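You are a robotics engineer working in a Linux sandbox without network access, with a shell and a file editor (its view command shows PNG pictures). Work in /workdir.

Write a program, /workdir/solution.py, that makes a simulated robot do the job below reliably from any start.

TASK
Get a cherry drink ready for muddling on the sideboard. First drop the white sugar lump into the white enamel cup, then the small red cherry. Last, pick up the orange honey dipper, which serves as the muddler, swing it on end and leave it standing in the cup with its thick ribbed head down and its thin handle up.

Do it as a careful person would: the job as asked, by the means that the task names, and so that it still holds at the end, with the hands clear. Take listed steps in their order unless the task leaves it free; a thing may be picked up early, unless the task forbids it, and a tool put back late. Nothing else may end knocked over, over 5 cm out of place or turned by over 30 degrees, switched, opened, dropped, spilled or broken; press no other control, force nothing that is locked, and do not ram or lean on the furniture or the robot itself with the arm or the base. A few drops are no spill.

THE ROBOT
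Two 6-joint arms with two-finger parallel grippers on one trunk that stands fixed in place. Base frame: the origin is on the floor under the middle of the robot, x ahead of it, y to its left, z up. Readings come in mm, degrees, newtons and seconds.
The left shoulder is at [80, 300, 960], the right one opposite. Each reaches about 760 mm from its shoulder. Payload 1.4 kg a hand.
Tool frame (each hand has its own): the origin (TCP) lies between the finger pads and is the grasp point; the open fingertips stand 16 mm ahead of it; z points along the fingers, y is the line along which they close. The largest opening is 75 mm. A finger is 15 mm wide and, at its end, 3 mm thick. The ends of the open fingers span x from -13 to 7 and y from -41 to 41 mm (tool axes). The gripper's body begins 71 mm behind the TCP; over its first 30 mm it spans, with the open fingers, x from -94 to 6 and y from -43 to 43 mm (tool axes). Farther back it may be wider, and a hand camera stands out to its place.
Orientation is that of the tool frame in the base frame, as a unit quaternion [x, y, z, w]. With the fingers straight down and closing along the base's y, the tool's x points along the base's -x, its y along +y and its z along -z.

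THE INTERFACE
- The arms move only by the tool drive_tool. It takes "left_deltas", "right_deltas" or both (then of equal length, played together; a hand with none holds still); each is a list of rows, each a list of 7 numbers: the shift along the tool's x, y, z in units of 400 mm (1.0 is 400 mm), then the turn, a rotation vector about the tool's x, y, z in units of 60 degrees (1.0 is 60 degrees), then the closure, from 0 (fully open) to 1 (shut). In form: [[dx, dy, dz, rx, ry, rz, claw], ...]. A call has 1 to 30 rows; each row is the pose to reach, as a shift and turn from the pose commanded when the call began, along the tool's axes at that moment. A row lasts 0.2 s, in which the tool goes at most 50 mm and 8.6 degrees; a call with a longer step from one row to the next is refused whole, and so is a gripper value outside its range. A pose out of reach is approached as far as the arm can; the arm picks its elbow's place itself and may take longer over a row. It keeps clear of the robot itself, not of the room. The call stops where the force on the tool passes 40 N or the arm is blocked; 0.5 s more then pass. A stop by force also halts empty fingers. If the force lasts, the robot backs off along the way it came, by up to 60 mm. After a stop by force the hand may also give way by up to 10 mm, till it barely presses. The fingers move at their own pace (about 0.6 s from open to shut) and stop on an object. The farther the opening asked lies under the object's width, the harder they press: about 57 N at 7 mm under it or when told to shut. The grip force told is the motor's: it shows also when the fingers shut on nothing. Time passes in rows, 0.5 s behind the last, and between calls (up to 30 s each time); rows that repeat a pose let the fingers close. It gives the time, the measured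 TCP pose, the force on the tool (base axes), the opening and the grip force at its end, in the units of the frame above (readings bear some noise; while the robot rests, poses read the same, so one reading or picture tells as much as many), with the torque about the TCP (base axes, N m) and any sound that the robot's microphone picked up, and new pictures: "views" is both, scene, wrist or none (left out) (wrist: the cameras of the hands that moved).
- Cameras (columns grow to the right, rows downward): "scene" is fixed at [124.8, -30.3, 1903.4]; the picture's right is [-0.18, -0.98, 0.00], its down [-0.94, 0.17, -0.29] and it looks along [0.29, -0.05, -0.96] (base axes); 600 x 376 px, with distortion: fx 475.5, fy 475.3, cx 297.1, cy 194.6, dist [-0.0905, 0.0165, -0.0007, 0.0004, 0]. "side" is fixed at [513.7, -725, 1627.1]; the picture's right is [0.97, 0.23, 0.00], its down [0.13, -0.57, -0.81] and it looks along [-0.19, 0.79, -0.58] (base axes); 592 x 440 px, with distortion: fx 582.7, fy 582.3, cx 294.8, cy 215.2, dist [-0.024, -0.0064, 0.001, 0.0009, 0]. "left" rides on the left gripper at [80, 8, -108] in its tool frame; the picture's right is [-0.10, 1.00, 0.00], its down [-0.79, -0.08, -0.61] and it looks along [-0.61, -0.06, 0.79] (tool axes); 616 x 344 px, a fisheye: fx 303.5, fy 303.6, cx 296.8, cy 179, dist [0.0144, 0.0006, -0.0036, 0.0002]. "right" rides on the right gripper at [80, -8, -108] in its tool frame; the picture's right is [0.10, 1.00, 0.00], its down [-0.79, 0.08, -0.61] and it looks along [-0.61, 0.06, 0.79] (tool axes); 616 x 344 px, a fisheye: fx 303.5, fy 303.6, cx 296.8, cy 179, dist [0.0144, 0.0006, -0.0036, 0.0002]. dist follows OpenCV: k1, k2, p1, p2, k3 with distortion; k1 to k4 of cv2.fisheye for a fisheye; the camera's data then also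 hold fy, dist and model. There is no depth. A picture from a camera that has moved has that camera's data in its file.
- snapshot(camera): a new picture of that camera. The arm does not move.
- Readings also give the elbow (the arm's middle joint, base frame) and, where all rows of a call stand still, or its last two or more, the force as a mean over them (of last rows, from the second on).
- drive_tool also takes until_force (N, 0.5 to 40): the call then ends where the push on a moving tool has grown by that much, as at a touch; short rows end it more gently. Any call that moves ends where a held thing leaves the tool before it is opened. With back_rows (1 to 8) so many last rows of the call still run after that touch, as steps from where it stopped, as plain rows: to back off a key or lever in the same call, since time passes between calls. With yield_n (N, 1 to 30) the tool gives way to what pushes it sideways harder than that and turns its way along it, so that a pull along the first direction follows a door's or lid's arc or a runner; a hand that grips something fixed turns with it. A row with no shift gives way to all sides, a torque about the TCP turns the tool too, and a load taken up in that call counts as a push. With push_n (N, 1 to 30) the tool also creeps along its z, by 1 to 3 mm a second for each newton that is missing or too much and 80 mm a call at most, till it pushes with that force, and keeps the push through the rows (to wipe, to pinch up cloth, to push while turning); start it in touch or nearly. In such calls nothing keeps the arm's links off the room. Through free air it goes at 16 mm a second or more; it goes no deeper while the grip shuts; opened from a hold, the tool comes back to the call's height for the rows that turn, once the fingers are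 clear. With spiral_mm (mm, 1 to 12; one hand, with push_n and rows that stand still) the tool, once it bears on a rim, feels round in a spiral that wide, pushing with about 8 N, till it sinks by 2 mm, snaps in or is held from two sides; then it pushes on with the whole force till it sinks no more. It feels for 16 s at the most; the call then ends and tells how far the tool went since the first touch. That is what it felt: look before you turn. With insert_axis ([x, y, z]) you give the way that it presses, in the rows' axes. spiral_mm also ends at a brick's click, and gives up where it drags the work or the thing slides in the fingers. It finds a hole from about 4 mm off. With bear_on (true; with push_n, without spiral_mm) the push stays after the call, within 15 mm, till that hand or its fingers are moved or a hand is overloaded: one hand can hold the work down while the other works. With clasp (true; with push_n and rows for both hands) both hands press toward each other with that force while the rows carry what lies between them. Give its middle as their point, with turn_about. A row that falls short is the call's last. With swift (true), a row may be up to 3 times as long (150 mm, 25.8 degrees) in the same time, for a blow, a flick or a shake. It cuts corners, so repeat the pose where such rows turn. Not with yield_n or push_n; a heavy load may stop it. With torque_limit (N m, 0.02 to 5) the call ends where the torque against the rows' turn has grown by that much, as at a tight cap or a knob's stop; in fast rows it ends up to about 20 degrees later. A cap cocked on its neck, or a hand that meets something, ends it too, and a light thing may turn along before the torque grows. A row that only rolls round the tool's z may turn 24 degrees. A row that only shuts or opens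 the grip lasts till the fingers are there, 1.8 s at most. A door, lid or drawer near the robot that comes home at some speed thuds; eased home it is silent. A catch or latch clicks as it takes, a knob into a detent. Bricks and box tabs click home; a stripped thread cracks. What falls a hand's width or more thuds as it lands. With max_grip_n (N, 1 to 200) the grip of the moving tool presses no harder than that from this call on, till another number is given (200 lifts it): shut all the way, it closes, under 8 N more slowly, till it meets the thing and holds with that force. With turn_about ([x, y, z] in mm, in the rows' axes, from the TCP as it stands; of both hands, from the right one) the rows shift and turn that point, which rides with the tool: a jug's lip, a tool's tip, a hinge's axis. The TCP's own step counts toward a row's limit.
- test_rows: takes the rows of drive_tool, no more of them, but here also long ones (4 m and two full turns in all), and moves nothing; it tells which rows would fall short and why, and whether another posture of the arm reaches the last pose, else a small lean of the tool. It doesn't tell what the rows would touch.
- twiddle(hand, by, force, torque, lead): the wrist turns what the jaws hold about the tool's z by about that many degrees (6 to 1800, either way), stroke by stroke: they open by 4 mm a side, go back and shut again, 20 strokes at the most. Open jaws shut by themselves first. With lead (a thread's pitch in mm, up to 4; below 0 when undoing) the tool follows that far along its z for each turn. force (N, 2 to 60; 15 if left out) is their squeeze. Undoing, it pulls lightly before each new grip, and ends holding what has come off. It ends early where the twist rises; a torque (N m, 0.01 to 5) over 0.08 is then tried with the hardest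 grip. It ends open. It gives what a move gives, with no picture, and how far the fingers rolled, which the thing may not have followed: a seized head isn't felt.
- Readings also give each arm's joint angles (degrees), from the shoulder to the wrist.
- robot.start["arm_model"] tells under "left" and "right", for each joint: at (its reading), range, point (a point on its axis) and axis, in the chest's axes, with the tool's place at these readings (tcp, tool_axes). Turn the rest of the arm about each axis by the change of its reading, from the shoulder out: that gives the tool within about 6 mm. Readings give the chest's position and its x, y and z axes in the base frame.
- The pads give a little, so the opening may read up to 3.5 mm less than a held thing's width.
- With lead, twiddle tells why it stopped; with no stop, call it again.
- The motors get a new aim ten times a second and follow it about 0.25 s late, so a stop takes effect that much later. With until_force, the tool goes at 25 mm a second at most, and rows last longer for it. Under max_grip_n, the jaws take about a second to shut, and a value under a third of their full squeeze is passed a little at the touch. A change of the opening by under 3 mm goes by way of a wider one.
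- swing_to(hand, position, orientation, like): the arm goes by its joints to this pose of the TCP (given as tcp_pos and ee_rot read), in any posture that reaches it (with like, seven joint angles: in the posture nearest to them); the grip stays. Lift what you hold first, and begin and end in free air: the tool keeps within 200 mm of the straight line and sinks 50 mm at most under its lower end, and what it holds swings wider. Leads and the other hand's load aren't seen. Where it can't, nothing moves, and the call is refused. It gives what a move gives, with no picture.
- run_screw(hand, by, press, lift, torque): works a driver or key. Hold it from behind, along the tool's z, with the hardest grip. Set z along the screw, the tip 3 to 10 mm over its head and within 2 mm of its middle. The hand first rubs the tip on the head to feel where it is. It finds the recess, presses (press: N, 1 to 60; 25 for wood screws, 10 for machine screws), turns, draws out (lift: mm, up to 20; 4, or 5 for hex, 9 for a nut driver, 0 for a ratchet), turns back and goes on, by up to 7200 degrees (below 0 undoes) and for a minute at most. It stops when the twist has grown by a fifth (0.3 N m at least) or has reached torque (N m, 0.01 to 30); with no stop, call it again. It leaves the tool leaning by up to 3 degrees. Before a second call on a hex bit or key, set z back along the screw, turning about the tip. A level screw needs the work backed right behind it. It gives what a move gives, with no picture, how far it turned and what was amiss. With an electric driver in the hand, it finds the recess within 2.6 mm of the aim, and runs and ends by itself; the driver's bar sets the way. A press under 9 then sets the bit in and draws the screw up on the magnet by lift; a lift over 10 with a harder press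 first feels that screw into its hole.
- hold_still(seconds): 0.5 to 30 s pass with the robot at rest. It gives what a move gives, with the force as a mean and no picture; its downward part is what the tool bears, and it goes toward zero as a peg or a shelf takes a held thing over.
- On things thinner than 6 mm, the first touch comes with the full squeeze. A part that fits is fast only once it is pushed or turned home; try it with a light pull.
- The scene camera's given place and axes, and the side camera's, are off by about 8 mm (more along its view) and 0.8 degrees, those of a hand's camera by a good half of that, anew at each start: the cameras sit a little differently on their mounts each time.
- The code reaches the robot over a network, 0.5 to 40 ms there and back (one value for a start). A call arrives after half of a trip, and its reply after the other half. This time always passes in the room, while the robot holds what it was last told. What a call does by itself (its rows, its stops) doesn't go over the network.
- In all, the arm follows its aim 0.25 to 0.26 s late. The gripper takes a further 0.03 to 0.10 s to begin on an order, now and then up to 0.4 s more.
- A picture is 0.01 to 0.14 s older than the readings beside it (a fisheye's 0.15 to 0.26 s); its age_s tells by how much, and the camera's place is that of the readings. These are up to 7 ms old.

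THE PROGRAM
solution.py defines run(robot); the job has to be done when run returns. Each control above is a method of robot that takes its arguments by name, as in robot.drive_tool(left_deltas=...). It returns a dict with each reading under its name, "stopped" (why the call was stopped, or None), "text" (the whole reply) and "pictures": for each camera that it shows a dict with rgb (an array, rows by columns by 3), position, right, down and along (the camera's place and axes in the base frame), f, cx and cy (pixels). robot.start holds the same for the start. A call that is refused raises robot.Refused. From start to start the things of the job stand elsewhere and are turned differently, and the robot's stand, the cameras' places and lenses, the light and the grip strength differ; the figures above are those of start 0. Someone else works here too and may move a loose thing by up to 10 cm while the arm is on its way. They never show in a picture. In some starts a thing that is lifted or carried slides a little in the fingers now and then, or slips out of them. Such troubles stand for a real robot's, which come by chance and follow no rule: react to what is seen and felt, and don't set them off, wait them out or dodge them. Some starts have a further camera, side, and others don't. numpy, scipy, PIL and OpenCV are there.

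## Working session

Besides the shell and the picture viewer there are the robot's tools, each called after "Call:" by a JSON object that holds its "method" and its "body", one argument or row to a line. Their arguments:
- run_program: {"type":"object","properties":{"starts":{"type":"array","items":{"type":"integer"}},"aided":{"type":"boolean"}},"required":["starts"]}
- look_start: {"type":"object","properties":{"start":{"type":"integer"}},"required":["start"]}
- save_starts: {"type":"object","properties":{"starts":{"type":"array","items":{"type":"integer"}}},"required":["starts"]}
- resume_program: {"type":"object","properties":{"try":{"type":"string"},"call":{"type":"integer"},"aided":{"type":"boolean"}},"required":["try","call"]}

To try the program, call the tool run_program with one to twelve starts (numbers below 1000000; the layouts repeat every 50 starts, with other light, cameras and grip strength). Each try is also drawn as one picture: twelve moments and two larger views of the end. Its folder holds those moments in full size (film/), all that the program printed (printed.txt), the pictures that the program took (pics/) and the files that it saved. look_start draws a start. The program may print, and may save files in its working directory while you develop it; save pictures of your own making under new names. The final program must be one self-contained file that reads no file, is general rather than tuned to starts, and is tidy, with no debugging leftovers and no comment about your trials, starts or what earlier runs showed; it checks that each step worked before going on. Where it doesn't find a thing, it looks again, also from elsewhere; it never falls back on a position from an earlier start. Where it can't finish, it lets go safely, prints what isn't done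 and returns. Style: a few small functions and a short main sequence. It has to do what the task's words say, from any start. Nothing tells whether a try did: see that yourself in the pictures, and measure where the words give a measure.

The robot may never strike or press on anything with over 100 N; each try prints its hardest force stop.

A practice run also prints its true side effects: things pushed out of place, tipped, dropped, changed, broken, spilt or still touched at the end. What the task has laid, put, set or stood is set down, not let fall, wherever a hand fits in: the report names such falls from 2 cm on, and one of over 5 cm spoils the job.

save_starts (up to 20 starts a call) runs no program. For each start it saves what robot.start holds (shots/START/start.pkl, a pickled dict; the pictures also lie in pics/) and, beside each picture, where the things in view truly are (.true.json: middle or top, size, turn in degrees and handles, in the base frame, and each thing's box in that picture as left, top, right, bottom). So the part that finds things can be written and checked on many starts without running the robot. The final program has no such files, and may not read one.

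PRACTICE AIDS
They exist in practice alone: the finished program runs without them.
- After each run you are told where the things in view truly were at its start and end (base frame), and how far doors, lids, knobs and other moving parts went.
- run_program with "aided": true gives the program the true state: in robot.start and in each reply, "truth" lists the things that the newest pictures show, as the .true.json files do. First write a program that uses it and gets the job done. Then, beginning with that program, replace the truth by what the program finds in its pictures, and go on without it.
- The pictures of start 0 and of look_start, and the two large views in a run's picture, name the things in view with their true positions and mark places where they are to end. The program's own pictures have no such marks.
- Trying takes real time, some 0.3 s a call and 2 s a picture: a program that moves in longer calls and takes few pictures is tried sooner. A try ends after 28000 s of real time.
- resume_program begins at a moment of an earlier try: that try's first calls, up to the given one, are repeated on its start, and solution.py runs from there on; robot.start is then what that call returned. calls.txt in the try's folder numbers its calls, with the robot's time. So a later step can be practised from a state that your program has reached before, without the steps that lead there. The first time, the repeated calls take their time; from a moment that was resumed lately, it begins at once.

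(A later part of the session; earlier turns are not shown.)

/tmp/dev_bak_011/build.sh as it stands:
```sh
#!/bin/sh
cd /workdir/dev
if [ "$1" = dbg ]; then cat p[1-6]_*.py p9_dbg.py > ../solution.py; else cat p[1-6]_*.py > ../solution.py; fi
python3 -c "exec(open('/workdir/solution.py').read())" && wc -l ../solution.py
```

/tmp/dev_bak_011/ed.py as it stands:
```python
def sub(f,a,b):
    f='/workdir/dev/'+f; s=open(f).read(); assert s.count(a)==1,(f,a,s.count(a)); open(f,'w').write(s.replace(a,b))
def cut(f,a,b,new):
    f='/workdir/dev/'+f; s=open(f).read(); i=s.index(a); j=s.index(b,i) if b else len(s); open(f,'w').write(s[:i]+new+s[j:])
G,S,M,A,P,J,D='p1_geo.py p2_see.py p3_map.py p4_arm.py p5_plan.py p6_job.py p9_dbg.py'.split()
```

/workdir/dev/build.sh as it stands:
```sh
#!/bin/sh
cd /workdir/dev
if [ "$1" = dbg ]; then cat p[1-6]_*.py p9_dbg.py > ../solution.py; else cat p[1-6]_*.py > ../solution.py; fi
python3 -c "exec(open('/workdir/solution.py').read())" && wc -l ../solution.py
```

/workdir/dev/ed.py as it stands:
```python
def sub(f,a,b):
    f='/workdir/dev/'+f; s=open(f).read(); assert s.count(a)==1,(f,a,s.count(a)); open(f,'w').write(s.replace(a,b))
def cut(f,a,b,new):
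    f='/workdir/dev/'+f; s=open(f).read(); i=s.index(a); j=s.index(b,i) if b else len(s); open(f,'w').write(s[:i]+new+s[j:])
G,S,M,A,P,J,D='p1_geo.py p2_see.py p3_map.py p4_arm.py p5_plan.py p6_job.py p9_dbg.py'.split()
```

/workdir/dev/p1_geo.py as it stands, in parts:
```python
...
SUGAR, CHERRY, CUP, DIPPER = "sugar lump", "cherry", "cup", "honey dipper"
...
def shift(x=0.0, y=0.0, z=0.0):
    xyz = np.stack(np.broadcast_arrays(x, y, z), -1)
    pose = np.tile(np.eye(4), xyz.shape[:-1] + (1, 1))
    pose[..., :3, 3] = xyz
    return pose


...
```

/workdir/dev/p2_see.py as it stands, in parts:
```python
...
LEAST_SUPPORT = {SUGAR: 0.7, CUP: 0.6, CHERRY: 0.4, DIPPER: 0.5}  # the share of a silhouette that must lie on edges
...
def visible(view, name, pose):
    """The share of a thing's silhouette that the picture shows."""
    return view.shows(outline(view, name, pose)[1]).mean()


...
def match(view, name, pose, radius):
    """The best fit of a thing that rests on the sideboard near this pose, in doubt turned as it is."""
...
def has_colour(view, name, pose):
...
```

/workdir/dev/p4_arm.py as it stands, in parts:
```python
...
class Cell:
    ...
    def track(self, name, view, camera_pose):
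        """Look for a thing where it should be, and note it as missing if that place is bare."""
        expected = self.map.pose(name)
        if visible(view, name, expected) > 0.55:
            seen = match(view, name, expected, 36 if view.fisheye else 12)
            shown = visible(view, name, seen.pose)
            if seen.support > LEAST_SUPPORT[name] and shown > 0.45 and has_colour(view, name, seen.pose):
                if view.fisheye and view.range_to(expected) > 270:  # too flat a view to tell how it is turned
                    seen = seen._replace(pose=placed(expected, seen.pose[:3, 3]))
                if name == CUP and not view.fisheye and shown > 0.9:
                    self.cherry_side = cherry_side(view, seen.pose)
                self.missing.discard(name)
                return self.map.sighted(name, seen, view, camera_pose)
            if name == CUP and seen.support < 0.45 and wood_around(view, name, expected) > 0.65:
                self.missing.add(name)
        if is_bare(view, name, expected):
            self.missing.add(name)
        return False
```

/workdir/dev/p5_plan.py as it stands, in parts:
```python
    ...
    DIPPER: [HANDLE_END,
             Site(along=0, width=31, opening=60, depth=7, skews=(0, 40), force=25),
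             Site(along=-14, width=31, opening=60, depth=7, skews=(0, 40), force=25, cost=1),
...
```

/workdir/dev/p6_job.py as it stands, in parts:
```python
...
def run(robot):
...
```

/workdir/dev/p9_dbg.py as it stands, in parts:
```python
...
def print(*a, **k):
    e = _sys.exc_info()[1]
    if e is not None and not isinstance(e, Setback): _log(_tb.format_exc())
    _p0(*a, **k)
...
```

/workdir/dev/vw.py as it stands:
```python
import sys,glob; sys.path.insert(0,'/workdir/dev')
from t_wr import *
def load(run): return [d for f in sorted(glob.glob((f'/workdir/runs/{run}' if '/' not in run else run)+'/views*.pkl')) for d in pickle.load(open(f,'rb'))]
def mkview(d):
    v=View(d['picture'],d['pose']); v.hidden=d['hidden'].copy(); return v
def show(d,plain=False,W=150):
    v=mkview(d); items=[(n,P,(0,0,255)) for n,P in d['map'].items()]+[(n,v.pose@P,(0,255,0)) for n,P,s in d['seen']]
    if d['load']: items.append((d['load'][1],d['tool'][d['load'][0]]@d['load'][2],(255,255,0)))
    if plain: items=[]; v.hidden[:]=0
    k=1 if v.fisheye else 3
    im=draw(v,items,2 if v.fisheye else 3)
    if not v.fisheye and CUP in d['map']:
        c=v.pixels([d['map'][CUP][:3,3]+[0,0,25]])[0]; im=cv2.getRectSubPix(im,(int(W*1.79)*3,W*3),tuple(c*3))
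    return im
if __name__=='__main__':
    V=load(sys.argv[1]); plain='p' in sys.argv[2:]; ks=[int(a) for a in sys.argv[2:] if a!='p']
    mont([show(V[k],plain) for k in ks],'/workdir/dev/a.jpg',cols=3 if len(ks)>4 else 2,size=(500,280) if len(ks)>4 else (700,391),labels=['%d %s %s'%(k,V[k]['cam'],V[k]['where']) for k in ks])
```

View /workdir/dev/a.jpg

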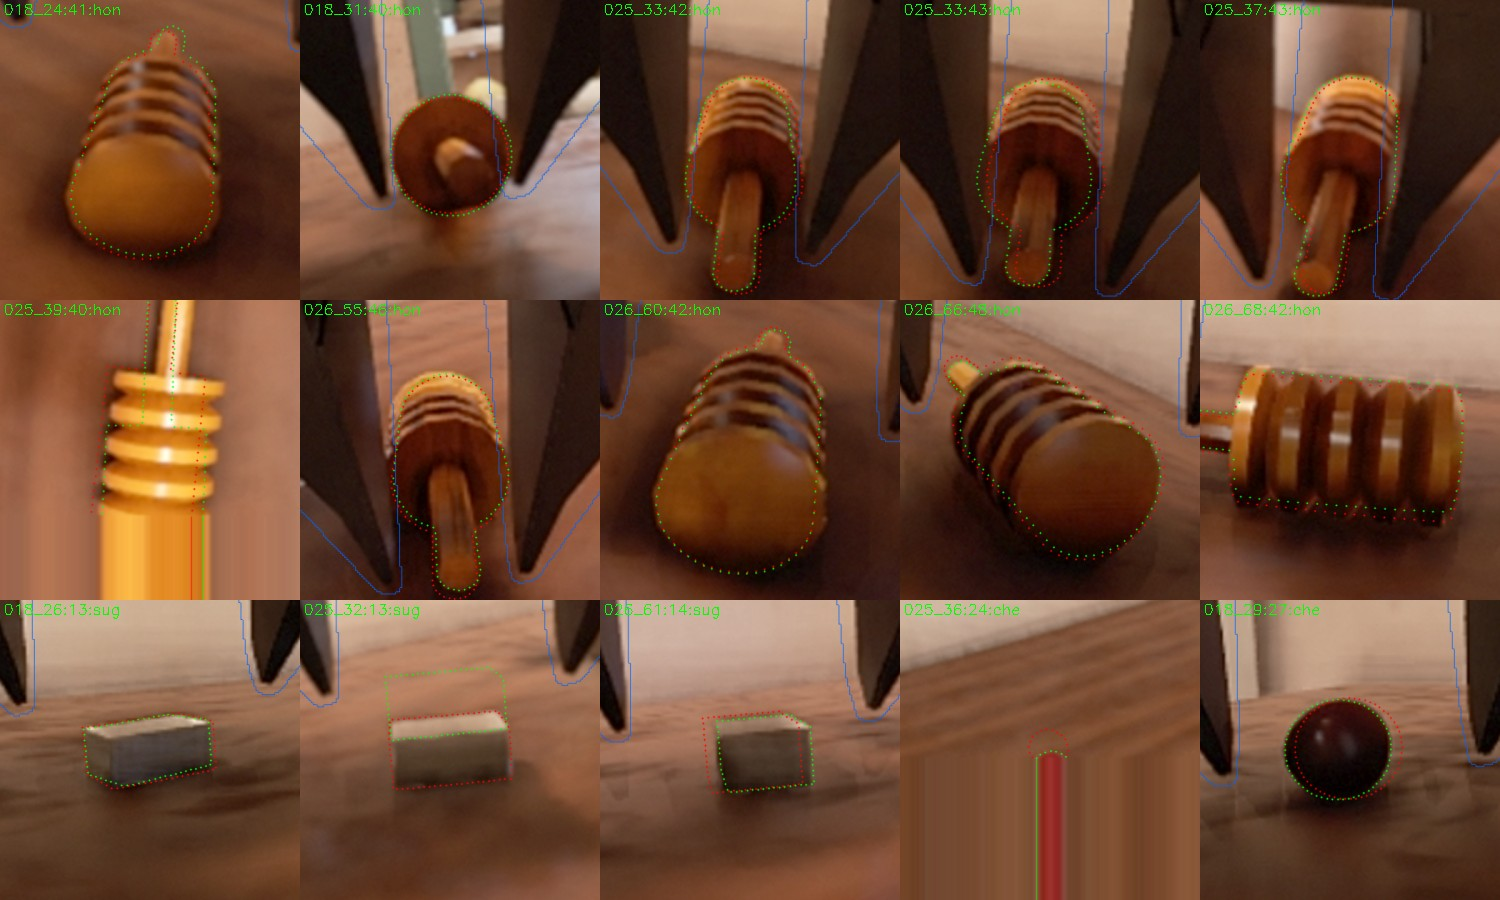

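```bash
cd /workdir && python3 - <<'E'
import sys; sys.path.insert(0,'/workdir/dev')
from ed import *
sub(A,"""            if seen.support > LEAST_SUPPORT[name] and shown > 0.45 and has_colour(view, name, seen.pose):""",
"""            in_place = seen.support > 0.6 and np.linalg.norm((seen.pose - expected)[:3, 3]) < 6
            if seen.support > LEAST_SUPPORT[name] and shown > 0.45 and (in_place or has_colour(view, name, seen.pose)):""")
E
sh dev/build.sh dbg; cat > /tmp/fp.py <<'E'
import sys,glob; sys.path.insert(0,'/workdir/dev')
from vw import *
from collections import Counter
from multiprocessing import Pool
def job(run):
    V=load(run); C=Counter(); out=[]; rng=np.random.default_rng(1)
    for k,d in enumerate(V):
        if 'take_hold' not in d['where'] or d['cam']=='scene': continue
        v=mkview(d)
        for n in d['map']:
            if n==CUP: continue
            for _ in range(3):
                a=rng.uniform(0,6.28); P=shift(*(rng.uniform(45,80)*np.array([np.cos(a),np.sin(a)])))@d['map'][n]
                if visible(v,n,P)<.55: continue
                s=match(v,n,P,36); C[n,'n']+=1
                if s.support>max(LEAST_SUPPORT[n],.6) and np.linalg.norm((s.pose-P)[:3,3])<6 and not has_colour(v,n,s.pose):
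                    C[n,'fp']+=1; out.append((run[-11:],k,n,round(s.support,2)))
    return C,out
runs=sorted(glob.glob('/workdir/runs/026*')+glob.glob('/workdir/runs/025*'))
R=Pool(2).map(job,runs,1); print(sum([r[0] for r in R],Counter())); print(sum([r[1] for r in R],[]))
E
python3 /tmp/fp.py 2>&1 | tail -3; python3 dev/t_trk.py 025 026 018 2>&1 | head -8
```

```text
1462 ../solution.py
Counter({('honey dipper', 'n'): 938, ('cherry', 'n'): 479, ('sugar lump', 'n'): 347})
[]
cheS {'ok': 77, 'un': 5, 'far': 1}
cheW {'ok': 354, 'far': 6, 'MISS': 1, 'un': 3}
cupS {'ok': 345, 'far': 4}
cupW {'ok': 955, 'un': 30, 'far': 10}
honS {'ok': 225, 'far': 2, 'un': 2}
honW {'ok': 727, 'un': 16, 'far': 10}
sugS {'ok': 8}
sugW {'ok': 164, 'un': 9, 'far': 1}
```

```bash
cd /workdir && sed -i 's/force=25/force=40/' dev/p5_plan.py && sh dev/build.sh dbg && (python3 dev/mock.py 0 2>&1 | tail -3)
df -h /workdir | tail -1; du -sh runs
```

```text
1462 ../solution.py
0 OK  14s sug in r13 z945; che in r7 z966; hon in r14 z895 t1 | 
/dev/vda        252G  5.0G   77G   7% /
3.4G	runs
```

Call:
{"method": "run_program", "body": {
  "starts": [100,101,102,105,106,107,108,109,112,113,114,115],
  "aided": true
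}}

```text
start 100: the program ran to its end; ended at 172 s after 178 calls; force stops 0; side effects: none; picture: runs/030_start100/film.png
truly, at the start (base frame, mm): sugar lump middle [425.0, 262.0, 896.0], turned -97.0 degrees; enamel cup middle [541.0, 17.0, 925.0], turned -95.0 degrees; cherry middle [549.0, 134.0, 900.0], turned -142.0 degrees; honey dipper middle [387.0, -75.0, 906.0], turned -177.0 degrees; boiled potato middle [386.0, -290.0, 913.0], turned 72.0 degrees; ricer saucer middle [463.0, -440.0, 910.0], turned -90.0 degrees; potato ricer middle [479.0, -440.0, 983.0], turned -90.0 degrees; left sideboard drawer middle [438.0, 270.0, 774.0], slid to 0.0 (shut 0.0, open 256.0); boiled potato middle [446.0, -290.0, 913.0], turned 99.0 degrees; boiled potato dish middle [446.0, -290.0, 902.0], turned -90.0 degrees; boiled potato middle [506.0, -290.0, 913.0], turned 81.0 degrees; potato ricer lever middle [571.0, -440.0, 1211.0], turned to 98.0 degrees (shut 0.0, open 98.0); right sideboard drawer middle [438.0, -270.0, 774.0], slid to 0.0 (shut 0.0, open 256.0)
truly, at the end (base frame, mm): sugar lump middle [529.0, 16.0, 900.0], turned -12.0 degrees; enamel cup middle [541.0, 17.0, 925.0], turned -95.0 degrees; cherry middle [550.0, 4.0, 903.0], turned -167.0 degrees; honey dipper middle [541.0, 31.0, 958.0], turned 95.0 degrees; boiled potato middle [386.0, -290.0, 913.0], turned 72.0 degrees; boiled potato middle [446.0, -290.0, 913.0], turned 99.0 degrees; boiled potato dish middle [446.0, -290.0, 902.0], turned -90.0 degrees; boiled potato middle [506.0, -290.0, 913.0], turned 81.0 degrees; ricer saucer middle [463.0, -440.0, 910.0], turned -90.0 degrees; potato ricer middle [479.0, -440.0, 983.0], turned -90.0 degrees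; right sideboard drawer middle [438.0, -270.0, 774.0], slid to 0.0 (shut 0.0, open 256.0); left sideboard drawer middle [438.0, 270.0, 774.0], slid to 0.0 (shut 0.0, open 256.0); potato ricer lever middle [571.0, -440.0, 1211.0], turned to 98.0 degrees (shut 0.0, open 98.0)
truly, parts that move: left sideboard drawer slides from 0 (shut) to 256 (open) mm: 0 at the start, 0 to 0 on the way, 0 at the end; potato ricer lever turns from 0 (shut) to 98 (open) degrees: 98 at the start, 98 to 98 on the way, 98 at the end; right sideboard drawer slides from 0 (shut) to 256 (open) mm: 0 at the start, 0 to 0 on the way, 0 at the end; bay leaf drawer slides from 0 (shut) to 98 (open) mm: 0 at the start, 0 to 0 on the way, 0 at the end; nutmeg drawer slides from 0 (shut) to 98 (open) mm: 0 at the start, 0 to 0 on the way, 0 at the end; cinnamon drawer slides from 0 (shut) to 98 (open) mm: 0 at the start, 0 to 0 on the way, 0 at the end; dried chilli drawer slides from 0 (shut) to 98 (open) mm: 0 at the start, 0 to 0 on the way, 0 at the end; vanilla drawer slides from 0 (shut) to 98 (open) mm: 0 at the start, 0 to 0 on the way, 0 at the end

start 101: the program ran to its end; ended at 236 s after 235 calls; force stops 0; side effects: none; picture: runs/030_start101/film.png
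truly, at the start (base frame, mm): sugar lump middle [463.0, 300.0, 896.0], turned 131.0 degrees; enamel cup middle [586.0, 120.0, 925.0], turned -150.0 degrees; cherry middle [702.0, 146.0, 900.0], turned 70.0 degrees; honey dipper middle [706.0, -173.0, 906.0], turned 8.0 degrees; boiled potato middle [486.0, -290.0, 913.0], turned 72.0 degrees; boiled potato dish middle [546.0, -290.0, 902.0], turned -90.0 degrees; boiled potato middle [546.0, -290.0, 913.0], turned 99.0 degrees; left sideboard drawer middle [538.0, 270.0, 774.0], slid to 0.0 (shut 0.0, open 256.0); right sideboard drawer middle [538.0, -270.0, 774.0], slid to 0.0 (shut 0.0, open 256.0); ricer saucer middle [563.0, -440.0, 910.0], turned -90.0 degrees; boiled potato middle [606.0, -290.0, 913.0], turned 81.0 degrees; potato ricer middle [579.0, -440.0, 983.0], turned -90.0 degrees
truly, at the end (base frame, mm): sugar lump middle [588.0, 107.0, 900.0], turned 86.0 degrees; enamel cup middle [580.0, 118.0, 925.0], turned -149.0 degrees; cherry middle [595.0, 132.0, 904.0], turned 112.0 degrees; honey dipper middle [567.0, 115.0, 955.0], turned 167.0 degrees; boiled potato middle [486.0, -290.0, 913.0], turned 72.0 degrees; boiled potato middle [546.0, -290.0, 913.0], turned 99.0 degrees; boiled potato dish middle [546.0, -290.0, 902.0], turned -90.0 degrees; boiled potato middle [606.0, -290.0, 913.0], turned 81.0 degrees; left sideboard drawer middle [538.0, 270.0, 774.0], slid to 0.0 (shut 0.0, open 256.0); ricer saucer middle [563.0, -440.0, 910.0], turned -90.0 degrees; right sideboard drawer middle [538.0, -270.0, 774.0], slid to 0.0 (shut 0.0, open 256.0); potato ricer middle [579.0, -440.0, 983.0], turned -90.0 degrees
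truly, parts that move: left sideboard drawer slides from 0 (shut) to 256 (open) mm: 0 at the start, 0 to 0 on the way, 0 at the end; right sideboard drawer slides from 0 (shut) to 256 (open) mm: 0 at the start, 0 to 0 on the way, 0 at the end; potato ricer lever turns from 0 (shut) to 98 (open) degrees: 98 at the start, 98 to 98 on the way, 98 at the end; bay leaf drawer slides from 0 (shut) to 98 (open) mm: 0 at the start, 0 to 0 on the way, 0 at the end; vanilla drawer slides from 0 (shut) to 98 (open) mm: 0 at the start, 0 to 0 on the way, 0 at the end; star anise drawer slides from 0 (shut) to 98 (open) mm: 0 at the start, 0 to 0 on the way, 0 at the end; nutmeg drawer slides from 0 (shut) to 98 (open) mm: 0 at the start, 0 to 0 on the way, 0 at the end; cinnamon drawer slides from 0 (shut) to 98 (open) mm: 0 at the start, 0 to 0 on the way, 0 at the end

start 102: the program ran to its end; ended at 204 s after 210 calls; force stops 0; side effects: none; picture: runs/030_start102/film.png
truly, at the start (base frame, mm): sugar lump middle [404.0, 228.0, 896.0], turned 77.0 degrees; enamel cup middle [501.0, -23.0, 925.0], turned -45.0 degrees; cherry middle [474.0, 79.0, 900.0], turned -84.0 degrees; honey dipper middle [484.0, -134.0, 906.0], turned 179.0 degrees; boiled potato middle [386.0, -390.0, 913.0], turned 72.0 degrees; boiled potato middle [446.0, -390.0, 913.0], turned 99.0 degrees; boiled potato dish middle [446.0, -390.0, 902.0], turned -90.0 degrees; ricer saucer middle [463.0, -540.0, 910.0], turned -90.0 degrees; potato ricer middle [479.0, -540.0, 983.0], turned -90.0 degrees; boiled potato middle [506.0, -390.0, 913.0], turned 81.0 degrees; left sideboard drawer middle [438.0, 170.0, 774.0], slid to 0.0 (shut 0.0, open 256.0); right sideboard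 drawer middle [438.0, -370.0, 774.0], slid to 0.0 (shut 0.0, open 256.0); potato ricer lever middle [571.0, -540.0, 1211.0], turned to 98.0 degrees (shut 0.0, open 98.0)
truly, at the end (base frame, mm): sugar lump middle [501.0, -3.0, 900.0], turned -58.0 degrees; enamel cup middle [504.0, -16.0, 925.0], turned -45.0 degrees; cherry middle [501.0, -33.0, 905.0], turned -53.0 degrees; honey dipper middle [508.0, -2.0, 959.0], turned 95.0 degrees; boiled potato middle [386.0, -390.0, 913.0], turned 72.0 degrees; boiled potato middle [446.0, -390.0, 913.0], turned 99.0 degrees; boiled potato dish middle [446.0, -390.0, 902.0], turned -90.0 degrees; boiled potato middle [506.0, -390.0, 913.0], turned 81.0 degrees; left sideboard drawer middle [438.0, 170.0, 774.0], slid to 0.0 (shut 0.0, open 256.0); right sideboard drawer middle [438.0, -370.0, 774.0], slid to 0.0 (shut 0.0, open 256.0); ricer saucer middle [463.0, -540.0, 910.0], turned -90.0 degrees; potato ricer middle [479.0, -540.0, 983.0], turned -90.0 degrees
truly, parts that move: left sideboard drawer slides from 0 (shut) to 256 (open) mm: 0 at the start, 0 to 0 on the way, 0 at the end; right sideboard drawer slides from 0 (shut) to 256 (open) mm: 0 at the start, 0 to 0 on the way, 0 at the end; potato ricer lever turns from 0 (shut) to 98 (open) degrees: 98 at the start, 98 to 98 on the way, 98 at the end; bay leaf drawer slides from 0 (shut) to 98 (open) mm: 0 at the start, 0 to 0 on the way, 0 at the end; nutmeg drawer slides from 0 (shut) to 98 (open) mm: 0 at the start, 0 to 0 on the way, 0 at the end; dried chilli drawer slides from 0 (shut) to 98 (open) mm: 0 at the start, 0 to 0 on the way, 0 at the end; star anise drawer slides from 0 (shut) to 98 (open) mm: 0 at the start, 0 to 0 on the way, 0 at the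 end; vanilla drawer slides from 0 (shut) to 98 (open) mm: 0 at the start, 0 to 0 on the way, 0 at the end
Trying again: the sugar lump is not where it was.

start 105: the program ran to its end; ended at 305 s after 246 calls; force stops 0; side effects: honey dipper is still touched; picture: runs/030_start105/film.png
truly, at the start (base frame, mm): sugar lump middle [455.0, 146.0, 896.0], turned -40.0 degrees; enamel cup middle [636.0, 47.0, 925.0], turned -37.0 degrees; cherry middle [488.0, 237.0, 900.0], turned -175.0 degrees; honey dipper middle [501.0, 23.0, 906.0], turned 130.0 degrees; boiled potato middle [486.0, -340.0, 913.0], turned 72.0 degrees; boiled potato dish middle [546.0, -340.0, 902.0], turned -90.0 degrees; boiled potato middle [546.0, -340.0, 913.0], turned 99.0 degrees; right sideboard drawer middle [538.0, -320.0, 774.0], slid to 0.0 (shut 0.0, open 256.0); left sideboard drawer middle [538.0, 220.0, 774.0], slid to 0.0 (shut 0.0, open 256.0); boiled potato middle [606.0, -340.0, 913.0], turned 81.0 degrees; ricer saucer middle [563.0, -490.0, 910.0], turned -90.0 degrees; potato ricer middle [579.0, -490.0, 983.0], turned -90.0 degrees
truly, at the end (base frame, mm): sugar lump middle [631.0, 40.0, 900.0], turned 20.0 degrees; enamel cup middle [636.0, 47.0, 925.0], turned -37.0 degrees; cherry middle [621.0, 33.0, 915.0], turned 161.0 degrees; honey dipper middle [494.0, -88.0, 1167.0], turned 102.0 degrees; boiled potato middle [486.0, -340.0, 913.0], turned 72.0 degrees; boiled potato middle [546.0, -340.0, 913.0], turned 99.0 degrees; boiled potato dish middle [546.0, -340.0, 902.0], turned -90.0 degrees; boiled potato middle [606.0, -340.0, 913.0], turned 81.0 degrees; cinnamon drawer middle [754.0, -50.0, 1358.0], slid to 0.0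 (shut 0.0, open 98.0); star anise drawer middle [754.0, -165.0, 1358.0], slid to 0.0 (shut 0.0, open 98.0); nutmeg drawer middle [754.0, 65.0, 1358.0], slid to 0.0 (shut 0.0, open 98.0); vanilla drawer middle [754.0, -280.0, 1358.0], slid to 0.0 (shut 0.0, open 98.0); right sideboard drawer middle [538.0, -320.0, 774.0], slid to 0.0 (shut 0.0, open 256.0); liquorice root drawer middle [754.0, -50.0, 1438.0], slid to 0.0 (shut 0.0, open 98.0); ricer saucer middle [563.0, -490.0, 910.0], turned -90.0 degrees; dried ginger drawer middle [754.0, -165.0, 1438.0], slid to 0.0 (shut 0.0, open 98.0)
truly, parts that move: right sideboard drawer slides from 0 (shut) to 256 (open) mm: 0 at the start, 0 to 0 on the way, 0 at the end; left sideboard drawer slides from 0 (shut) to 256 (open) mm: 0 at the start, 0 to 0 on the way, 0 at the end; bay leaf drawer slides from 0 (shut) to 98 (open) mm: 0 at the start, 0 to 0 on the way, 0 at the end; potato ricer lever turns from 0 (shut) to 98 (open) degrees: 98 at the start, 98 to 98 on the way, 98 at the end; vanilla drawer slides from 0 (shut) to 98 (open) mm: 0 at the start, 0 to 0 on the way, 0 at the end; star anise drawer slides from 0 (shut) to 98 (open) mm: 0 at the start, 0 to 0 on the way, 0 at the end; nutmeg drawer slides from 0 (shut) to 98 (open) mm: 0 at the start, 0 to 0 on the way, 0 at the end; cinnamon drawer slides from 0 (shut) to 98 (open) mm: 0 at the start, 0 to 0 on the way, 0 at the end
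 again: the place for the honey dipper will not do after all.
Trying again: the place for the honey dipper will not do after all.
Trying again: the place for the honey dipper will not do after all.
Trying again: the place for the honey dipper will not do after all.
Trying again: the place for the honey dipper will not do after all.
Trying again: the place for the honey dipper will not do after all.
Trying again: the place for the honey dipper will not do after all.
Trying again: there is no place to set the honey dipper down.
Trying again: there is no place to set the honey dipper down.
Trying again: there is no place to set the honey dipper down.
Trying again: there is no place to set the honey dipper down.
Trying again: there is no place to set the honey dipper down.
Trying again: there is no place to set the honey dipper down.
Trying again: there is no place to set the honey dipper down.
Trying again: there is no place to set the honey dipper down.
Trying again: there is no place to set the honey dipper down.
Trying again: there is no place to set the honey dipper down.
Trying again: there is no place to set the honey dipper down.
Trying again: there is no place to set the honey dipper down.
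Not done: the honey dipper is not in the cup.
Trying again: there is no place to set the honey dipper down.
Trying again: there is no place to set the honey dipper down.
Trying again: there is no place to set the honey dipper down.
Trying again: there is no place to set the honey dipper down.
Trying again: there is no place to set the honey dipper down.
Trying again: there is no place to set the honey dipper down.
Trying again: there is no place to set the honey dipper down.
Trying again: there is no place to set the honey dipper down.
Trying again: there is no place to set the honey dipper down.
Trying again: there is no place to set the honey dipper down.
Trying again: there is no place to set the honey dipper down.
Trying again: there is no place to set the honey dipper down.
Trying again: there is no place to set the honey dipper down.
Trying again: there is no place to set the honey dipper down.
Trying again: there is no place to set the honey dipper down.
Trying again: there is no place to set the honey dipper down.
Trying again: there is no place to set the honey dipper down.
Trying again: there is no place to set the honey dipper down.
Trying again: there is no place to set the honey dipper down.
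Trying again: there is no place to set the honey dipper down.

start 106: the program ran to its end; ended at 213 s after 220 calls; force stops 0; side effects: none; picture: runs/030_start106/film.png
truly, at the start (base frame, mm): sugar lump middle [554.0, 25.0, 896.0], turned -75.0 degrees; enamel cup middle [670.0, -57.0, 925.0], turned -107.0 degrees; cherry middle [534.0, 171.0, 900.0], turned -169.0 degrees; honey dipper middle [476.0, -205.0, 906.0], turned 114.0 degrees; boiled potato middle [536.0, -440.0, 913.0], turned 72.0 degrees; boiled potato dish middle [596.0, -440.0, 902.0], turned -90.0 degrees; boiled potato middle [596.0, -440.0, 913.0], turned 99.0 degrees; right sideboard drawer middle [588.0, -420.0, 774.0], slid to 0.0 (shut 0.0, open 256.0); left sideboard drawer middle [588.0, 120.0, 774.0], slid to 0.0 (shut 0.0, open 256.0); boiled potato middle [656.0, -440.0, 913.0], turned 81.0 degrees; ricer saucer middle [613.0, -590.0, 910.0], turned -90.0 degrees; potato ricer middle [629.0, -590.0, 983.0], turned -90.0 degrees
truly, at the end (base frame, mm): sugar lump middle [677.0, -71.0, 900.0], turned -65.0 degrees; enamel cup middle [670.0, -57.0, 925.0], turned -107.0 degrees; cherry middle [674.0, -76.0, 917.0], turned 45.0 degrees; honey dipper middle [671.0, -41.0, 953.0], turned 115.0 degrees; boiled potato middle [536.0, -440.0, 913.0], turned 72.0 degrees; boiled potato middle [596.0, -440.0, 913.0], turned 99.0 degrees; boiled potato dish middle [596.0, -440.0, 902.0], turned -90.0 degrees; left sideboard drawer middle [588.0, 120.0, 774.0], slid to 0.0 (shut 0.0, open 256.0); boiled potato middle [656.0, -440.0, 913.0], turned 81.0 degrees
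truly, parts that move: right sideboard drawer slides from 0 (shut) to 256 (open) mm: 0 at the start, 0 to 0 on the way, 0 at the end; left sideboard drawer slides from 0 (shut) to 256 (open) mm: 0 at the start, 0 to 0 on the way, 0 at the end; nutmeg drawer slides from 0 (shut) to 98 (open) mm: 0 at the start, 0 to 0 on the way, 0 at the end; bay leaf drawer slides from 0 (shut) to 98 (open) mm: 0 at the start, 0 to 0 on the way, 0 at the end; cinnamon drawer slides from 0 (shut) to 98 (open) mm: 0 at the start, 0 to 0 on the way, 0 at the end; star anise drawer slides from 0 (shut) to 98 (open) mm: 0 at the start, 0 to 0 on the way, 0 at the end; stock cube drawer slides from 0 (shut) to 98 (open) mm: 0 at the start, 0 to 0 on the way, 0 at the end; liquorice root drawer slides from 0 (shut) to 98 (open) mm: 0 at the start, 0 to 0 on the way, 0 at the end
Trying again: the sugar lump is not where it was.

start 107: the program ran to its end; ended at 183 s after 187 calls; force stops 0; side effects: none; picture: runs/030_start107/film.png
truly, at the start (base frame, mm): sugar lump middle [524.0, 241.0, 896.0], turned -24.0 degrees; enamel cup middle [589.0, 78.0, 925.0], turned 169.0 degrees; cherry middle [612.0, 240.0, 900.0], turned -57.0 degrees; honey dipper middle [508.0, 90.0, 906.0], turned 92.0 degrees; boiled potato middle [436.0, -290.0, 913.0], turned 72.0 degrees; boiled potato dish middle [496.0, -290.0, 902.0], turned -90.0 degrees; boiled potato middle [496.0, -290.0, 913.0], turned 99.0 degrees; left sideboard drawer middle [488.0, 270.0, 774.0], slid to 0.0 (shut 0.0, open 256.0); right sideboard drawer middle [488.0, -270.0, 774.0], slid to 0.0 (shut 0.0, open 256.0); ricer saucer middle [513.0, -440.0, 910.0], turned -90.0 degrees; boiled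 potato middle [556.0, -290.0, 913.0], turned 81.0 degrees; potato ricer middle [529.0, -440.0, 983.0], turned -90.0 degrees
truly, at the end (base frame, mm): sugar lump middle [590.0, 66.0, 900.0], turned -116.0 degrees; enamel cup middle [584.0, 74.0, 925.0], turned 170.0 degrees; cherry middle [593.0, 90.0, 905.0], turned -66.0 degrees; honey dipper middle [582.0, 65.0, 956.0], turned -143.0 degrees; boiled potato middle [436.0, -290.0, 913.0], turned 72.0 degrees; boiled potato middle [496.0, -290.0, 913.0], turned 99.0 degrees; boiled potato dish middle [496.0, -290.0, 902.0], turned -90.0 degrees; boiled potato middle [556.0, -290.0, 913.0], turned 81.0 degrees; left sideboard drawer middle [488.0, 270.0, 774.0], slid to 0.0 (shut 0.0, open 256.0); ricer saucer middle [513.0, -440.0, 910.0], turned -90.0 degrees; right sideboard drawer middle [488.0, -270.0, 774.0], slid to 0.0 (shut 0.0, open 256.0); potato ricer middle [529.0, -440.0, 983.0], turned -90.0 degrees; potato ricer lever middle [621.0, -440.0, 1211.0], turned to 98.0 degrees (shut 0.0, open 98.0)
truly, parts that move: left sideboard drawer slides from 0 (shut) to 256 (open) mm: 0 at the start, 0 to 0 on the way, 0 at the end; right sideboard drawer slides from 0 (shut) to 256 (open) mm: 0 at the start, 0 to 0 on the way, 0 at the end; potato ricer lever turns from 0 (shut) to 98 (open) degrees: 98 at the start, 98 to 98 on the way, 98 at the end; bay leaf drawer slides from 0 (shut) to 98 (open) mm: 0 at the start, 0 to 0 on the way, 0 at the end; nutmeg drawer slides from 0 (shut) to 98 (open) mm: 0 at the start, 0 to 0 on the way, 0 at the end; vanilla drawer slides from 0 (shut) to 98 (open) mm: 0 at the start, 0 to 0 on the way, 0 at the end; star anise drawer slides from 0 (shut) to 98 (open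) mm: 0 at the start, 0 to 0 on the way, 0 at the end; cinnamon drawer slides from 0 (shut) to 98 (open) mm: 0 at the start, 0 to 0 on the way, 0 at the end

start 108: the program ran to its end; ended at 228 s after 236 calls; force stops 0; side effects: none; picture: runs/030_start108/film.png
truly, at the start (base frame, mm): sugar lump middle [338.0, 91.0, 896.0], turned -97.0 degrees; enamel cup middle [582.0, 18.0, 925.0], turned -18.0 degrees; cherry middle [613.0, 184.0, 900.0], turned 111.0 degrees; honey dipper middle [558.0, -137.0, 906.0], turned 26.0 degrees; boiled potato middle [386.0, -290.0, 913.0], turned 72.0 degrees; ricer saucer middle [463.0, -440.0, 910.0], turned -90.0 degrees; potato ricer middle [479.0, -440.0, 983.0], turned -90.0 degrees; left sideboard drawer middle [438.0, 270.0, 774.0], slid to 0.0 (shut 0.0, open 256.0); boiled potato middle [446.0, -290.0, 913.0], turned 99.0 degrees; boiled potato dish middle [446.0, -290.0, 902.0], turned -90.0 degrees; boiled potato middle [506.0, -290.0, 913.0], turned 81.0 degrees; potato ricer lever middle [571.0, -440.0, 1211.0], turned to 98.0 degrees (shut 0.0, open 98.0); right sideboard drawer middle [438.0, -270.0, 774.0], slid to 0.0 (shut 0.0, open 256.0)
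truly, at the end (base frame, mm): sugar lump middle [594.0, -2.0, 900.0], turned -81.0 degrees; enamel cup middle [588.0, 12.0, 925.0], turned -17.0 degrees; cherry middle [576.0, 26.0, 904.0], turned 51.0 degrees; honey dipper middle [594.0, 26.0, 952.0], turned 99.0 degrees; boiled potato middle [386.0, -290.0, 913.0], turned 72.0 degrees; boiled potato middle [446.0, -290.0, 913.0], turned 99.0 degrees; boiled potato dish middle [446.0, -290.0, 902.0], turned -90.0 degrees; boiled potato middle [506.0, -290.0, 913.0], turned 81.0 degrees; ricer saucer middle [463.0, -440.0, 910.0], turned -90.0 degrees; potato ricer middle [479.0, -440.0, 983.0], turned -90.0 degrees; right sideboard drawer middle [438.0, -270.0, 774.0], slid to 0.0 (shut 0.0, open 256.0); left sideboard drawer middle [438.0, 270.0, 774.0], slid to 0.0 (shut 0.0, open 256.0); potato ricer lever middle [571.0, -440.0, 1211.0], turned to 98.0 degrees (shut 0.0, open 98.0)
truly, parts that move: left sideboard drawer slides from 0 (shut) to 256 (open) mm: 0 at the start, 0 to 0 on the way, 0 at the end; potato ricer lever turns from 0 (shut) to 98 (open) degrees: 98 at the start, 98 to 98 on the way, 98 at the end; right sideboard drawer slides from 0 (shut) to 256 (open) mm: 0 at the start, 0 to 0 on the way, 0 at the end; bay leaf drawer slides from 0 (shut) to 98 (open) mm: 0 at the start, 0 to 0 on the way, 0 at the end; nutmeg drawer slides from 0 (shut) to 98 (open) mm: 0 at the start, 0 to 0 on the way, 0 at the end; cinnamon drawer slides from 0 (shut) to 98 (open) mm: 0 at the start, 0 to 0 on the way, 0 at the end; dried chilli drawer slides from 0 (shut) to 98 (open) mm: 0 at the start, 0 to 0 on the way, 0 at the end; vanilla drawer slides from 0 (shut) to 98 (open) mm: 0 at the start, 0 to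 0 on the way, 0 at the end
Trying again: the sugar lump is not where it was.

start 109: the program ran to its end; ended at 274 s after 263 calls; force stops 0; side effects: none; picture: runs/030_start109/film.png
truly, at the start (base frame, mm): sugar lump middle [449.0, 235.0, 896.0], turned -150.0 degrees; enamel cup middle [581.0, -116.0, 925.0], turned 113.0 degrees; cherry middle [573.0, 86.0, 900.0], turned 37.0 degrees; honey dipper middle [719.0, -88.0, 906.0], turned -25.0 degrees; boiled potato middle [486.0, -340.0, 913.0], turned 72.0 degrees; boiled potato dish middle [546.0, -340.0, 902.0], turned -90.0 degrees; boiled potato middle [546.0, -340.0, 913.0], turned 99.0 degrees; right sideboard drawer middle [538.0, -320.0, 774.0], slid to 0.0 (shut 0.0, open 256.0); left sideboard drawer middle [538.0, 220.0, 774.0], slid to 0.0 (shut 0.0, open 256.0); boiled potato middle [606.0, -340.0, 913.0], turned 81.0 degrees; ricer saucer middle [563.0, -490.0, 910.0], turned -90.0 degrees; potato ricer middle [579.0, -490.0, 983.0], turned -90.0 degrees
truly, at the end (base frame, mm): sugar lump middle [547.0, -138.0, 900.0], turned -173.0 degrees; enamel cup middle [555.0, -131.0, 925.0], turned 114.0 degrees; cherry middle [535.0, -137.0, 916.0], turned 37.0 degrees; honey dipper middle [571.0, -128.0, 954.0], turned 9.0 degrees; boiled potato middle [486.0, -340.0, 913.0], turned 72.0 degrees; boiled potato middle [546.0, -340.0, 913.0], turned 99.0 degrees; boiled potato dish middle [546.0, -340.0, 902.0], turned -90.0 degrees; boiled potato middle [606.0, -340.0, 913.0], turned 81.0 degrees; right sideboard drawer middle [538.0, -320.0, 774.0], slid to 0.0 (shut 0.0, open 256.0); ricer saucer middle [563.0, -490.0, 910.0], turned -90.0 degrees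; left sideboard drawer middle [538.0, 220.0, 774.0], slid to 0.0 (shut 0.0, open 256.0); potato ricer middle [579.0, -490.0, 983.0], turned -90.0 degrees
truly, parts that move: right sideboard drawer slides from 0 (shut) to 256 (open) mm: 0 at the start, 0 to 0 on the way, 0 at the end; left sideboard drawer slides from 0 (shut) to 256 (open) mm: 0 at the start, 0 to 0 on the way, 0 at the end; potato ricer lever turns from 0 (shut) to 98 (open) degrees: 98 at the start, 98 to 98 on the way, 98 at the end; bay leaf drawer slides from 0 (shut) to 98 (open) mm: 0 at the start, 0 to 0 on the way, 0 at the end; vanilla drawer slides from 0 (shut) to 98 (open) mm: 0 at the start, 0 to 0 on the way, 0 at the end; star anise drawer slides from 0 (shut) to 98 (open) mm: 0 at the start, 0 to 0 on the way, 0 at the end; nutmeg drawer slides from 0 (shut) to 98 (open) mm: 0 at the start, 0 to 0 on the way, 0 at the end; cinnamon drawer slides from 0 (shut) to 98 (open) mm: 0 at the start, 0 to 0 on the way, 0 at the end

start 112: the program ran to its end; ended at 233 s after 227 calls; force stops 0; side effects: none; picture: runs/030_start112/film.png
truly, at the start (base frame, mm): sugar lump middle [432.0, 179.0, 896.0], turned -117.0 degrees; enamel cup middle [639.0, 10.0, 925.0], turned 29.0 degrees; cherry middle [541.0, 308.0, 900.0], turned 56.0 degrees; honey dipper middle [427.0, -159.0, 906.0], turned -109.0 degrees; boiled potato middle [436.0, -290.0, 913.0], turned 72.0 degrees; boiled potato dish middle [496.0, -290.0, 902.0], turned -90.0 degrees; boiled potato middle [496.0, -290.0, 913.0], turned 99.0 degrees; left sideboard drawer middle [488.0, 270.0, 774.0], slid to 0.0 (shut 0.0, open 256.0); right sideboard drawer middle [488.0, -270.0, 774.0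], slid to 0.0 (shut 0.0, open 256.0); ricer saucer middle [513.0, -440.0, 910.0], turned -90.0 degrees; boiled potato middle [556.0, -290.0, 913.0], turned 81.0 degrees; potato ricer middle [529.0, -440.0, 983.0], turned -90.0 degrees
truly, at the end (base frame, mm): sugar lump middle [653.0, -1.0, 900.0], turned -122.0 degrees; enamel cup middle [647.0, 7.0, 925.0], turned 33.0 degrees; cherry middle [636.0, 23.0, 902.0], turned 54.0 degrees; honey dipper middle [656.0, -3.0, 958.0], turned -84.0 degrees; boiled potato middle [436.0, -290.0, 913.0], turned 72.0 degrees; boiled potato middle [496.0, -290.0, 913.0], turned 99.0 degrees; boiled potato dish middle [496.0, -290.0, 902.0], turned -90.0 degrees; boiled potato middle [556.0, -290.0, 913.0], turned 81.0 degrees; ricer saucer middle [513.0, -440.0, 910.0], turned -90.0 degrees; left sideboard drawer middle [488.0, 270.0, 774.0], slid to 0.0 (shut 0.0, open 256.0); potato ricer middle [529.0, -440.0, 983.0], turned -90.0 degrees; right sideboard drawer middle [488.0, -270.0, 774.0], slid to 0.0 (shut 0.0, open 256.0); potato ricer lever middle [621.0, -440.0, 1211.0], turned to 98.0 degrees (shut 0.0, open 98.0)
truly, parts that move: left sideboard drawer slides from 0 (shut) to 256 (open) mm: 0 at the start, 0 to 0 on the way, 0 at the end; right sideboard drawer slides from 0 (shut) to 256 (open) mm: 0 at the start, 0 to 0 on the way, 0 at the end; potato ricer lever turns from 0 (shut) to 98 (open) degrees: 98 at the start, 98 to 98 on the way, 98 at the end; bay leaf drawer slides from 0 (shut) to 98 (open) mm: 0 at the start, 0 to 0 on the way, 0 at the end; nutmeg drawer slides from 0 (shut) to 98 (open) mm: 0 at the start, 0 to 0 on the way, 0 at the end; vanilla drawer slides from 0 (shut) to 98 (open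) mm: 0 at the start, 0 to 0 on the way, 0 at the end; star anise drawer slides from 0 (shut) to 98 (open) mm: 0 at the start, 0 to 0 on the way, 0 at the end; cinnamon drawer slides from 0 (shut) to 98 (open) mm: 0 at the start, 0 to 0 on the way, 0 at the end

start 113: the program ran to its end; ended at 185 s after 186 calls; force stops 0; side effects: none; picture: runs/030_start113/film.png
truly, at the start (base frame, mm): sugar lump middle [516.0, 117.0, 896.0], turned 62.0 degrees; enamel cup middle [483.0, 6.0, 925.0], turned -165.0 degrees; cherry middle [388.0, 247.0, 900.0], turned 177.0 degrees; honey dipper middle [349.0, -137.0, 906.0], turned -74.0 degrees; boiled potato middle [386.0, -340.0, 913.0], turned 72.0 degrees; ricer saucer middle [463.0, -490.0, 910.0], turned -90.0 degrees; boiled potato middle [446.0, -340.0, 913.0], turned 99.0 degrees; potato ricer middle [479.0, -490.0, 983.0], turned -90.0 degrees; boiled potato dish middle [446.0, -340.0, 902.0], turned -90.0 degrees; left sideboard drawer middle [438.0, 220.0, 774.0], slid to 0.0 (shut 0.0, open 256.0); boiled potato middle [506.0, -340.0, 913.0], turned 81.0 degrees; right sideboard drawer middle [438.0, -320.0, 774.0], slid to 0.0 (shut 0.0, open 256.0); potato ricer lever middle [571.0, -490.0, 1211.0], turned to 98.0 degrees (shut 0.0, open 98.0)
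truly, at the end (base frame, mm): sugar lump middle [498.0, -1.0, 900.0], turned 44.0 degrees; enamel cup middle [488.0, 10.0, 925.0], turned -168.0 degrees; cherry middle [481.0, 26.0, 902.0], turned -167.0 degrees; honey dipper middle [493.0, 2.0, 956.0], turned 152.0 degrees; boiled potato middle [386.0, -340.0, 913.0], turned 72.0 degrees; boiled potato middle [446.0, -340.0, 913.0], turned 99.0 degrees; boiled potato dish middle [446.0, -340.0, 902.0], turned -90.0 degrees; boiled potato middle [506.0, -340.0, 913.0], turned 81.0 degrees; left sideboard drawer middle [438.0, 220.0, 774.0], slid to 0.0 (shut 0.0, open 256.0); right sideboard drawer middle [438.0, -320.0, 774.0], slid to 0.0 (shut 0.0, open 256.0); ricer saucer middle [463.0, -490.0, 910.0], turned -90.0 degrees; potato ricer middle [479.0, -490.0, 983.0], turned -90.0 degrees; potato ricer lever middle [571.0, -490.0, 1211.0], turned to 98.0 degrees (shut 0.0, open 98.0)
truly, parts that move: left sideboard drawer slides from 0 (shut) to 256 (open) mm: 0 at the start, 0 to 0 on the way, 0 at the end; right sideboard drawer slides from 0 (shut) to 256 (open) mm: 0 at the start, 0 to 0 on the way, 0 at the end; potato ricer lever turns from 0 (shut) to 98 (open) degrees: 98 at the start, 98 to 98 on the way, 98 at the end; bay leaf drawer slides from 0 (shut) to 98 (open) mm: 0 at the start, 0 to 0 on the way, 0 at the end; nutmeg drawer slides from 0 (shut) to 98 (open) mm: 0 at the start, 0 to 0 on the way, 0 at the end; vanilla drawer slides from 0 (shut) to 98 (open) mm: 0 at the start, 0 to 0 on the way, 0 at the end; star anise drawer slides from 0 (shut) to 98 (open) mm: 0 at the start, 0 to 0 on the way, 0 at the end; cinnamon drawer slides from 0 (shut) to 98 (open) mm: 0 at the start, 0 to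 0 on the way, 0 at the end

start 114: the program ran to its end; ended at 277 s after 276 calls; force stops 0; side effects: none; picture: runs/030_start114/film.png
truly, at the start (base frame, mm): sugar lump middle [495.0, 87.0, 896.0], turned -122.0 degrees; enamel cup middle [638.0, 5.0, 925.0], turned 177.0 degrees; cherry middle [644.0, 209.0, 900.0], turned -137.0 degrees; honey dipper middle [649.0, -216.0, 906.0], turned -106.0 degrees; boiled potato middle [486.0, -340.0, 913.0], turned 72.0 degrees; boiled potato dish middle [546.0, -340.0, 902.0], turned -90.0 degrees; boiled potato middle [546.0, -340.0, 913.0], turned 99.0 degrees; right sideboard drawer middle [538.0, -320.0, 774.0], slid to 0.0 (shut 0.0, open 256.0); left sideboard drawer middle [538.0, 220.0, 774.0], slid to 0.0 (shut 0.0, open 256.0); boiled potato middle [606.0, -340.0, 913.0], turned 81.0 degrees; ricer saucer middle [563.0, -490.0, 910.0], turned -90.0 degrees; potato ricer middle [579.0, -490.0, 983.0], turned -90.0 degrees
truly, at the end (base frame, mm): sugar lump middle [637.0, 18.0, 903.0], turned -108.0 degrees; enamel cup middle [637.0, 5.0, 925.0], turned 177.0 degrees; cherry middle [648.0, -9.0, 905.0], turned 172.0 degrees; honey dipper middle [637.0, 14.0, 962.0], turned -109.0 degrees; boiled potato middle [486.0, -340.0, 913.0], turned 72.0 degrees; boiled potato middle [546.0, -340.0, 913.0], turned 99.0 degrees; boiled potato dish middle [546.0, -340.0, 902.0], turned -90.0 degrees; boiled potato middle [606.0, -340.0, 913.0], turned 81.0 degrees; left sideboard drawer middle [538.0, 220.0, 774.0], slid to 0.0 (shut 0.0, open 256.0); right sideboard drawer middle [538.0, -320.0, 774.0], slid to 0.0 (shut 0.0, open 256.0); ricer saucer middle [563.0, -490.0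, 910.0], turned -90.0 degrees; potato ricer middle [579.0, -490.0, 983.0], turned -90.0 degrees
truly, parts that move: right sideboard drawer slides from 0 (shut) to 256 (open) mm: 0 at the start, 0 to 0 on the way, 0 at the end; left sideboard drawer slides from 0 (shut) to 256 (open) mm: 0 at the start, 0 to 0 on the way, 0 at the end; bay leaf drawer slides from 0 (shut) to 98 (open) mm: 0 at the start, 0 to 0 on the way, 0 at the end; potato ricer lever turns from 0 (shut) to 98 (open) degrees: 98 at the start, 98 to 98 on the way, 98 at the end; vanilla drawer slides from 0 (shut) to 98 (open) mm: 0 at the start, 0 to 0 on the way, 0 at the end; star anise drawer slides from 0 (shut) to 98 (open) mm: 0 at the start, 0 to 0 on the way, 0 at the end; nutmeg drawer slides from 0 (shut) to 98 (open) mm: 0 at the start, 0 to 0 on the way, 0 at the end; cinnamon drawer slides from 0 (shut) to 98 (open) mm: 0 at the start, 0 to 0 on the way, 0 at the end
Trying again: the sugar lump is not where it was.
Trying again: stopped in row 5 (right hand): the held thing left the tool; the commanded pose is now the measured one.

start 115: the program ran to its end; ended at 225 s after 229 calls; force stops 0; side effects: none; picture: runs/030_start115/film.png
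truly, at the start (base frame, mm): sugar lump middle [440.0, 78.0, 896.0], turned -55.0 degrees; enamel cup middle [527.0, 46.0, 925.0], turned -16.0 degrees; cherry middle [438.0, 23.0, 900.0], turned 46.0 degrees; honey dipper middle [589.0, -110.0, 906.0], turned 98.0 degrees; boiled potato middle [386.0, -390.0, 913.0], turned 72.0 degrees; boiled potato middle [446.0, -390.0, 913.0], turned 99.0 degrees; boiled potato dish middle [446.0, -390.0, 902.0], turned -90.0 degrees; ricer saucer middle [463.0, -540.0, 910.0], turned -90.0 degrees; potato ricer middle [479.0, -540.0, 983.0], turned -90.0 degrees; boiled potato middle [506.0, -390.0, 913.0], turned 81.0 degrees; left sideboard drawer middle [438.0, 170.0, 774.0], slid to 0.0 (shut 0.0, open 256.0); right sideboard drawer middle [438.0, -370.0, 774.0], slid to 0.0 (shut 0.0, open 256.0); potato ricer lever middle [571.0, -540.0, 1211.0], turned to 98.0 degrees (shut 0.0, open 98.0)
truly, at the end (base frame, mm): sugar lump middle [548.0, 39.0, 900.0], turned -39.0 degrees; enamel cup middle [537.0, 48.0, 925.0], turned -17.0 degrees; cherry middle [521.0, 50.0, 902.0], turned -66.0 degrees; honey dipper middle [547.0, 49.0, 956.0], turned 108.0 degrees; boiled potato middle [386.0, -390.0, 913.0], turned 72.0 degrees; boiled potato middle [446.0, -390.0, 913.0], turned 99.0 degrees; boiled potato dish middle [446.0, -390.0, 902.0], turned -90.0 degrees; boiled potato middle [506.0, -390.0, 913.0], turned 81.0 degrees; left sideboard drawer middle [438.0, 170.0, 774.0], slid to 0.0 (shut 0.0, open 256.0); right sideboard drawer middle [438.0, -370.0, 774.0], slid to 0.0 (shut 0.0, open 256.0); ricer saucer middle [463.0, -540.0, 910.0], turned -90.0 degrees; potato ricer middle [479.0, -540.0, 983.0], turned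 -90.0 degrees
truly, parts that move: left sideboard drawer slides from 0 (shut) to 256 (open) mm: 0 at the start, 0 to 0 on the way, 0 at the end; right sideboard drawer slides from 0 (shut) to 256 (open) mm: 0 at the start, 0 to 0 on the way, 0 at the end; potato ricer lever turns from 0 (shut) to 98 (open) degrees: 98 at the start, 98 to 98 on the way, 98 at the end; bay leaf drawer slides from 0 (shut) to 98 (open) mm: 0 at the start, 0 to 0 on the way, 0 at the end; nutmeg drawer slides from 0 (shut) to 98 (open) mm: 0 at the start, 0 to 0 on the way, 0 at the end; dried chilli drawer slides from 0 (shut) to 98 (open) mm: 0 at the start, 0 to 0 on the way, 0 at the end; star anise drawer slides from 0 (shut) to 98 (open) mm: 0 at the start, 0 to 0 on the way, 0 at the end; vanilla drawer slides from 0 (shut) to 98 (open) mm: 0 at the start, 0 to 0 on the way, 0 at the end
```

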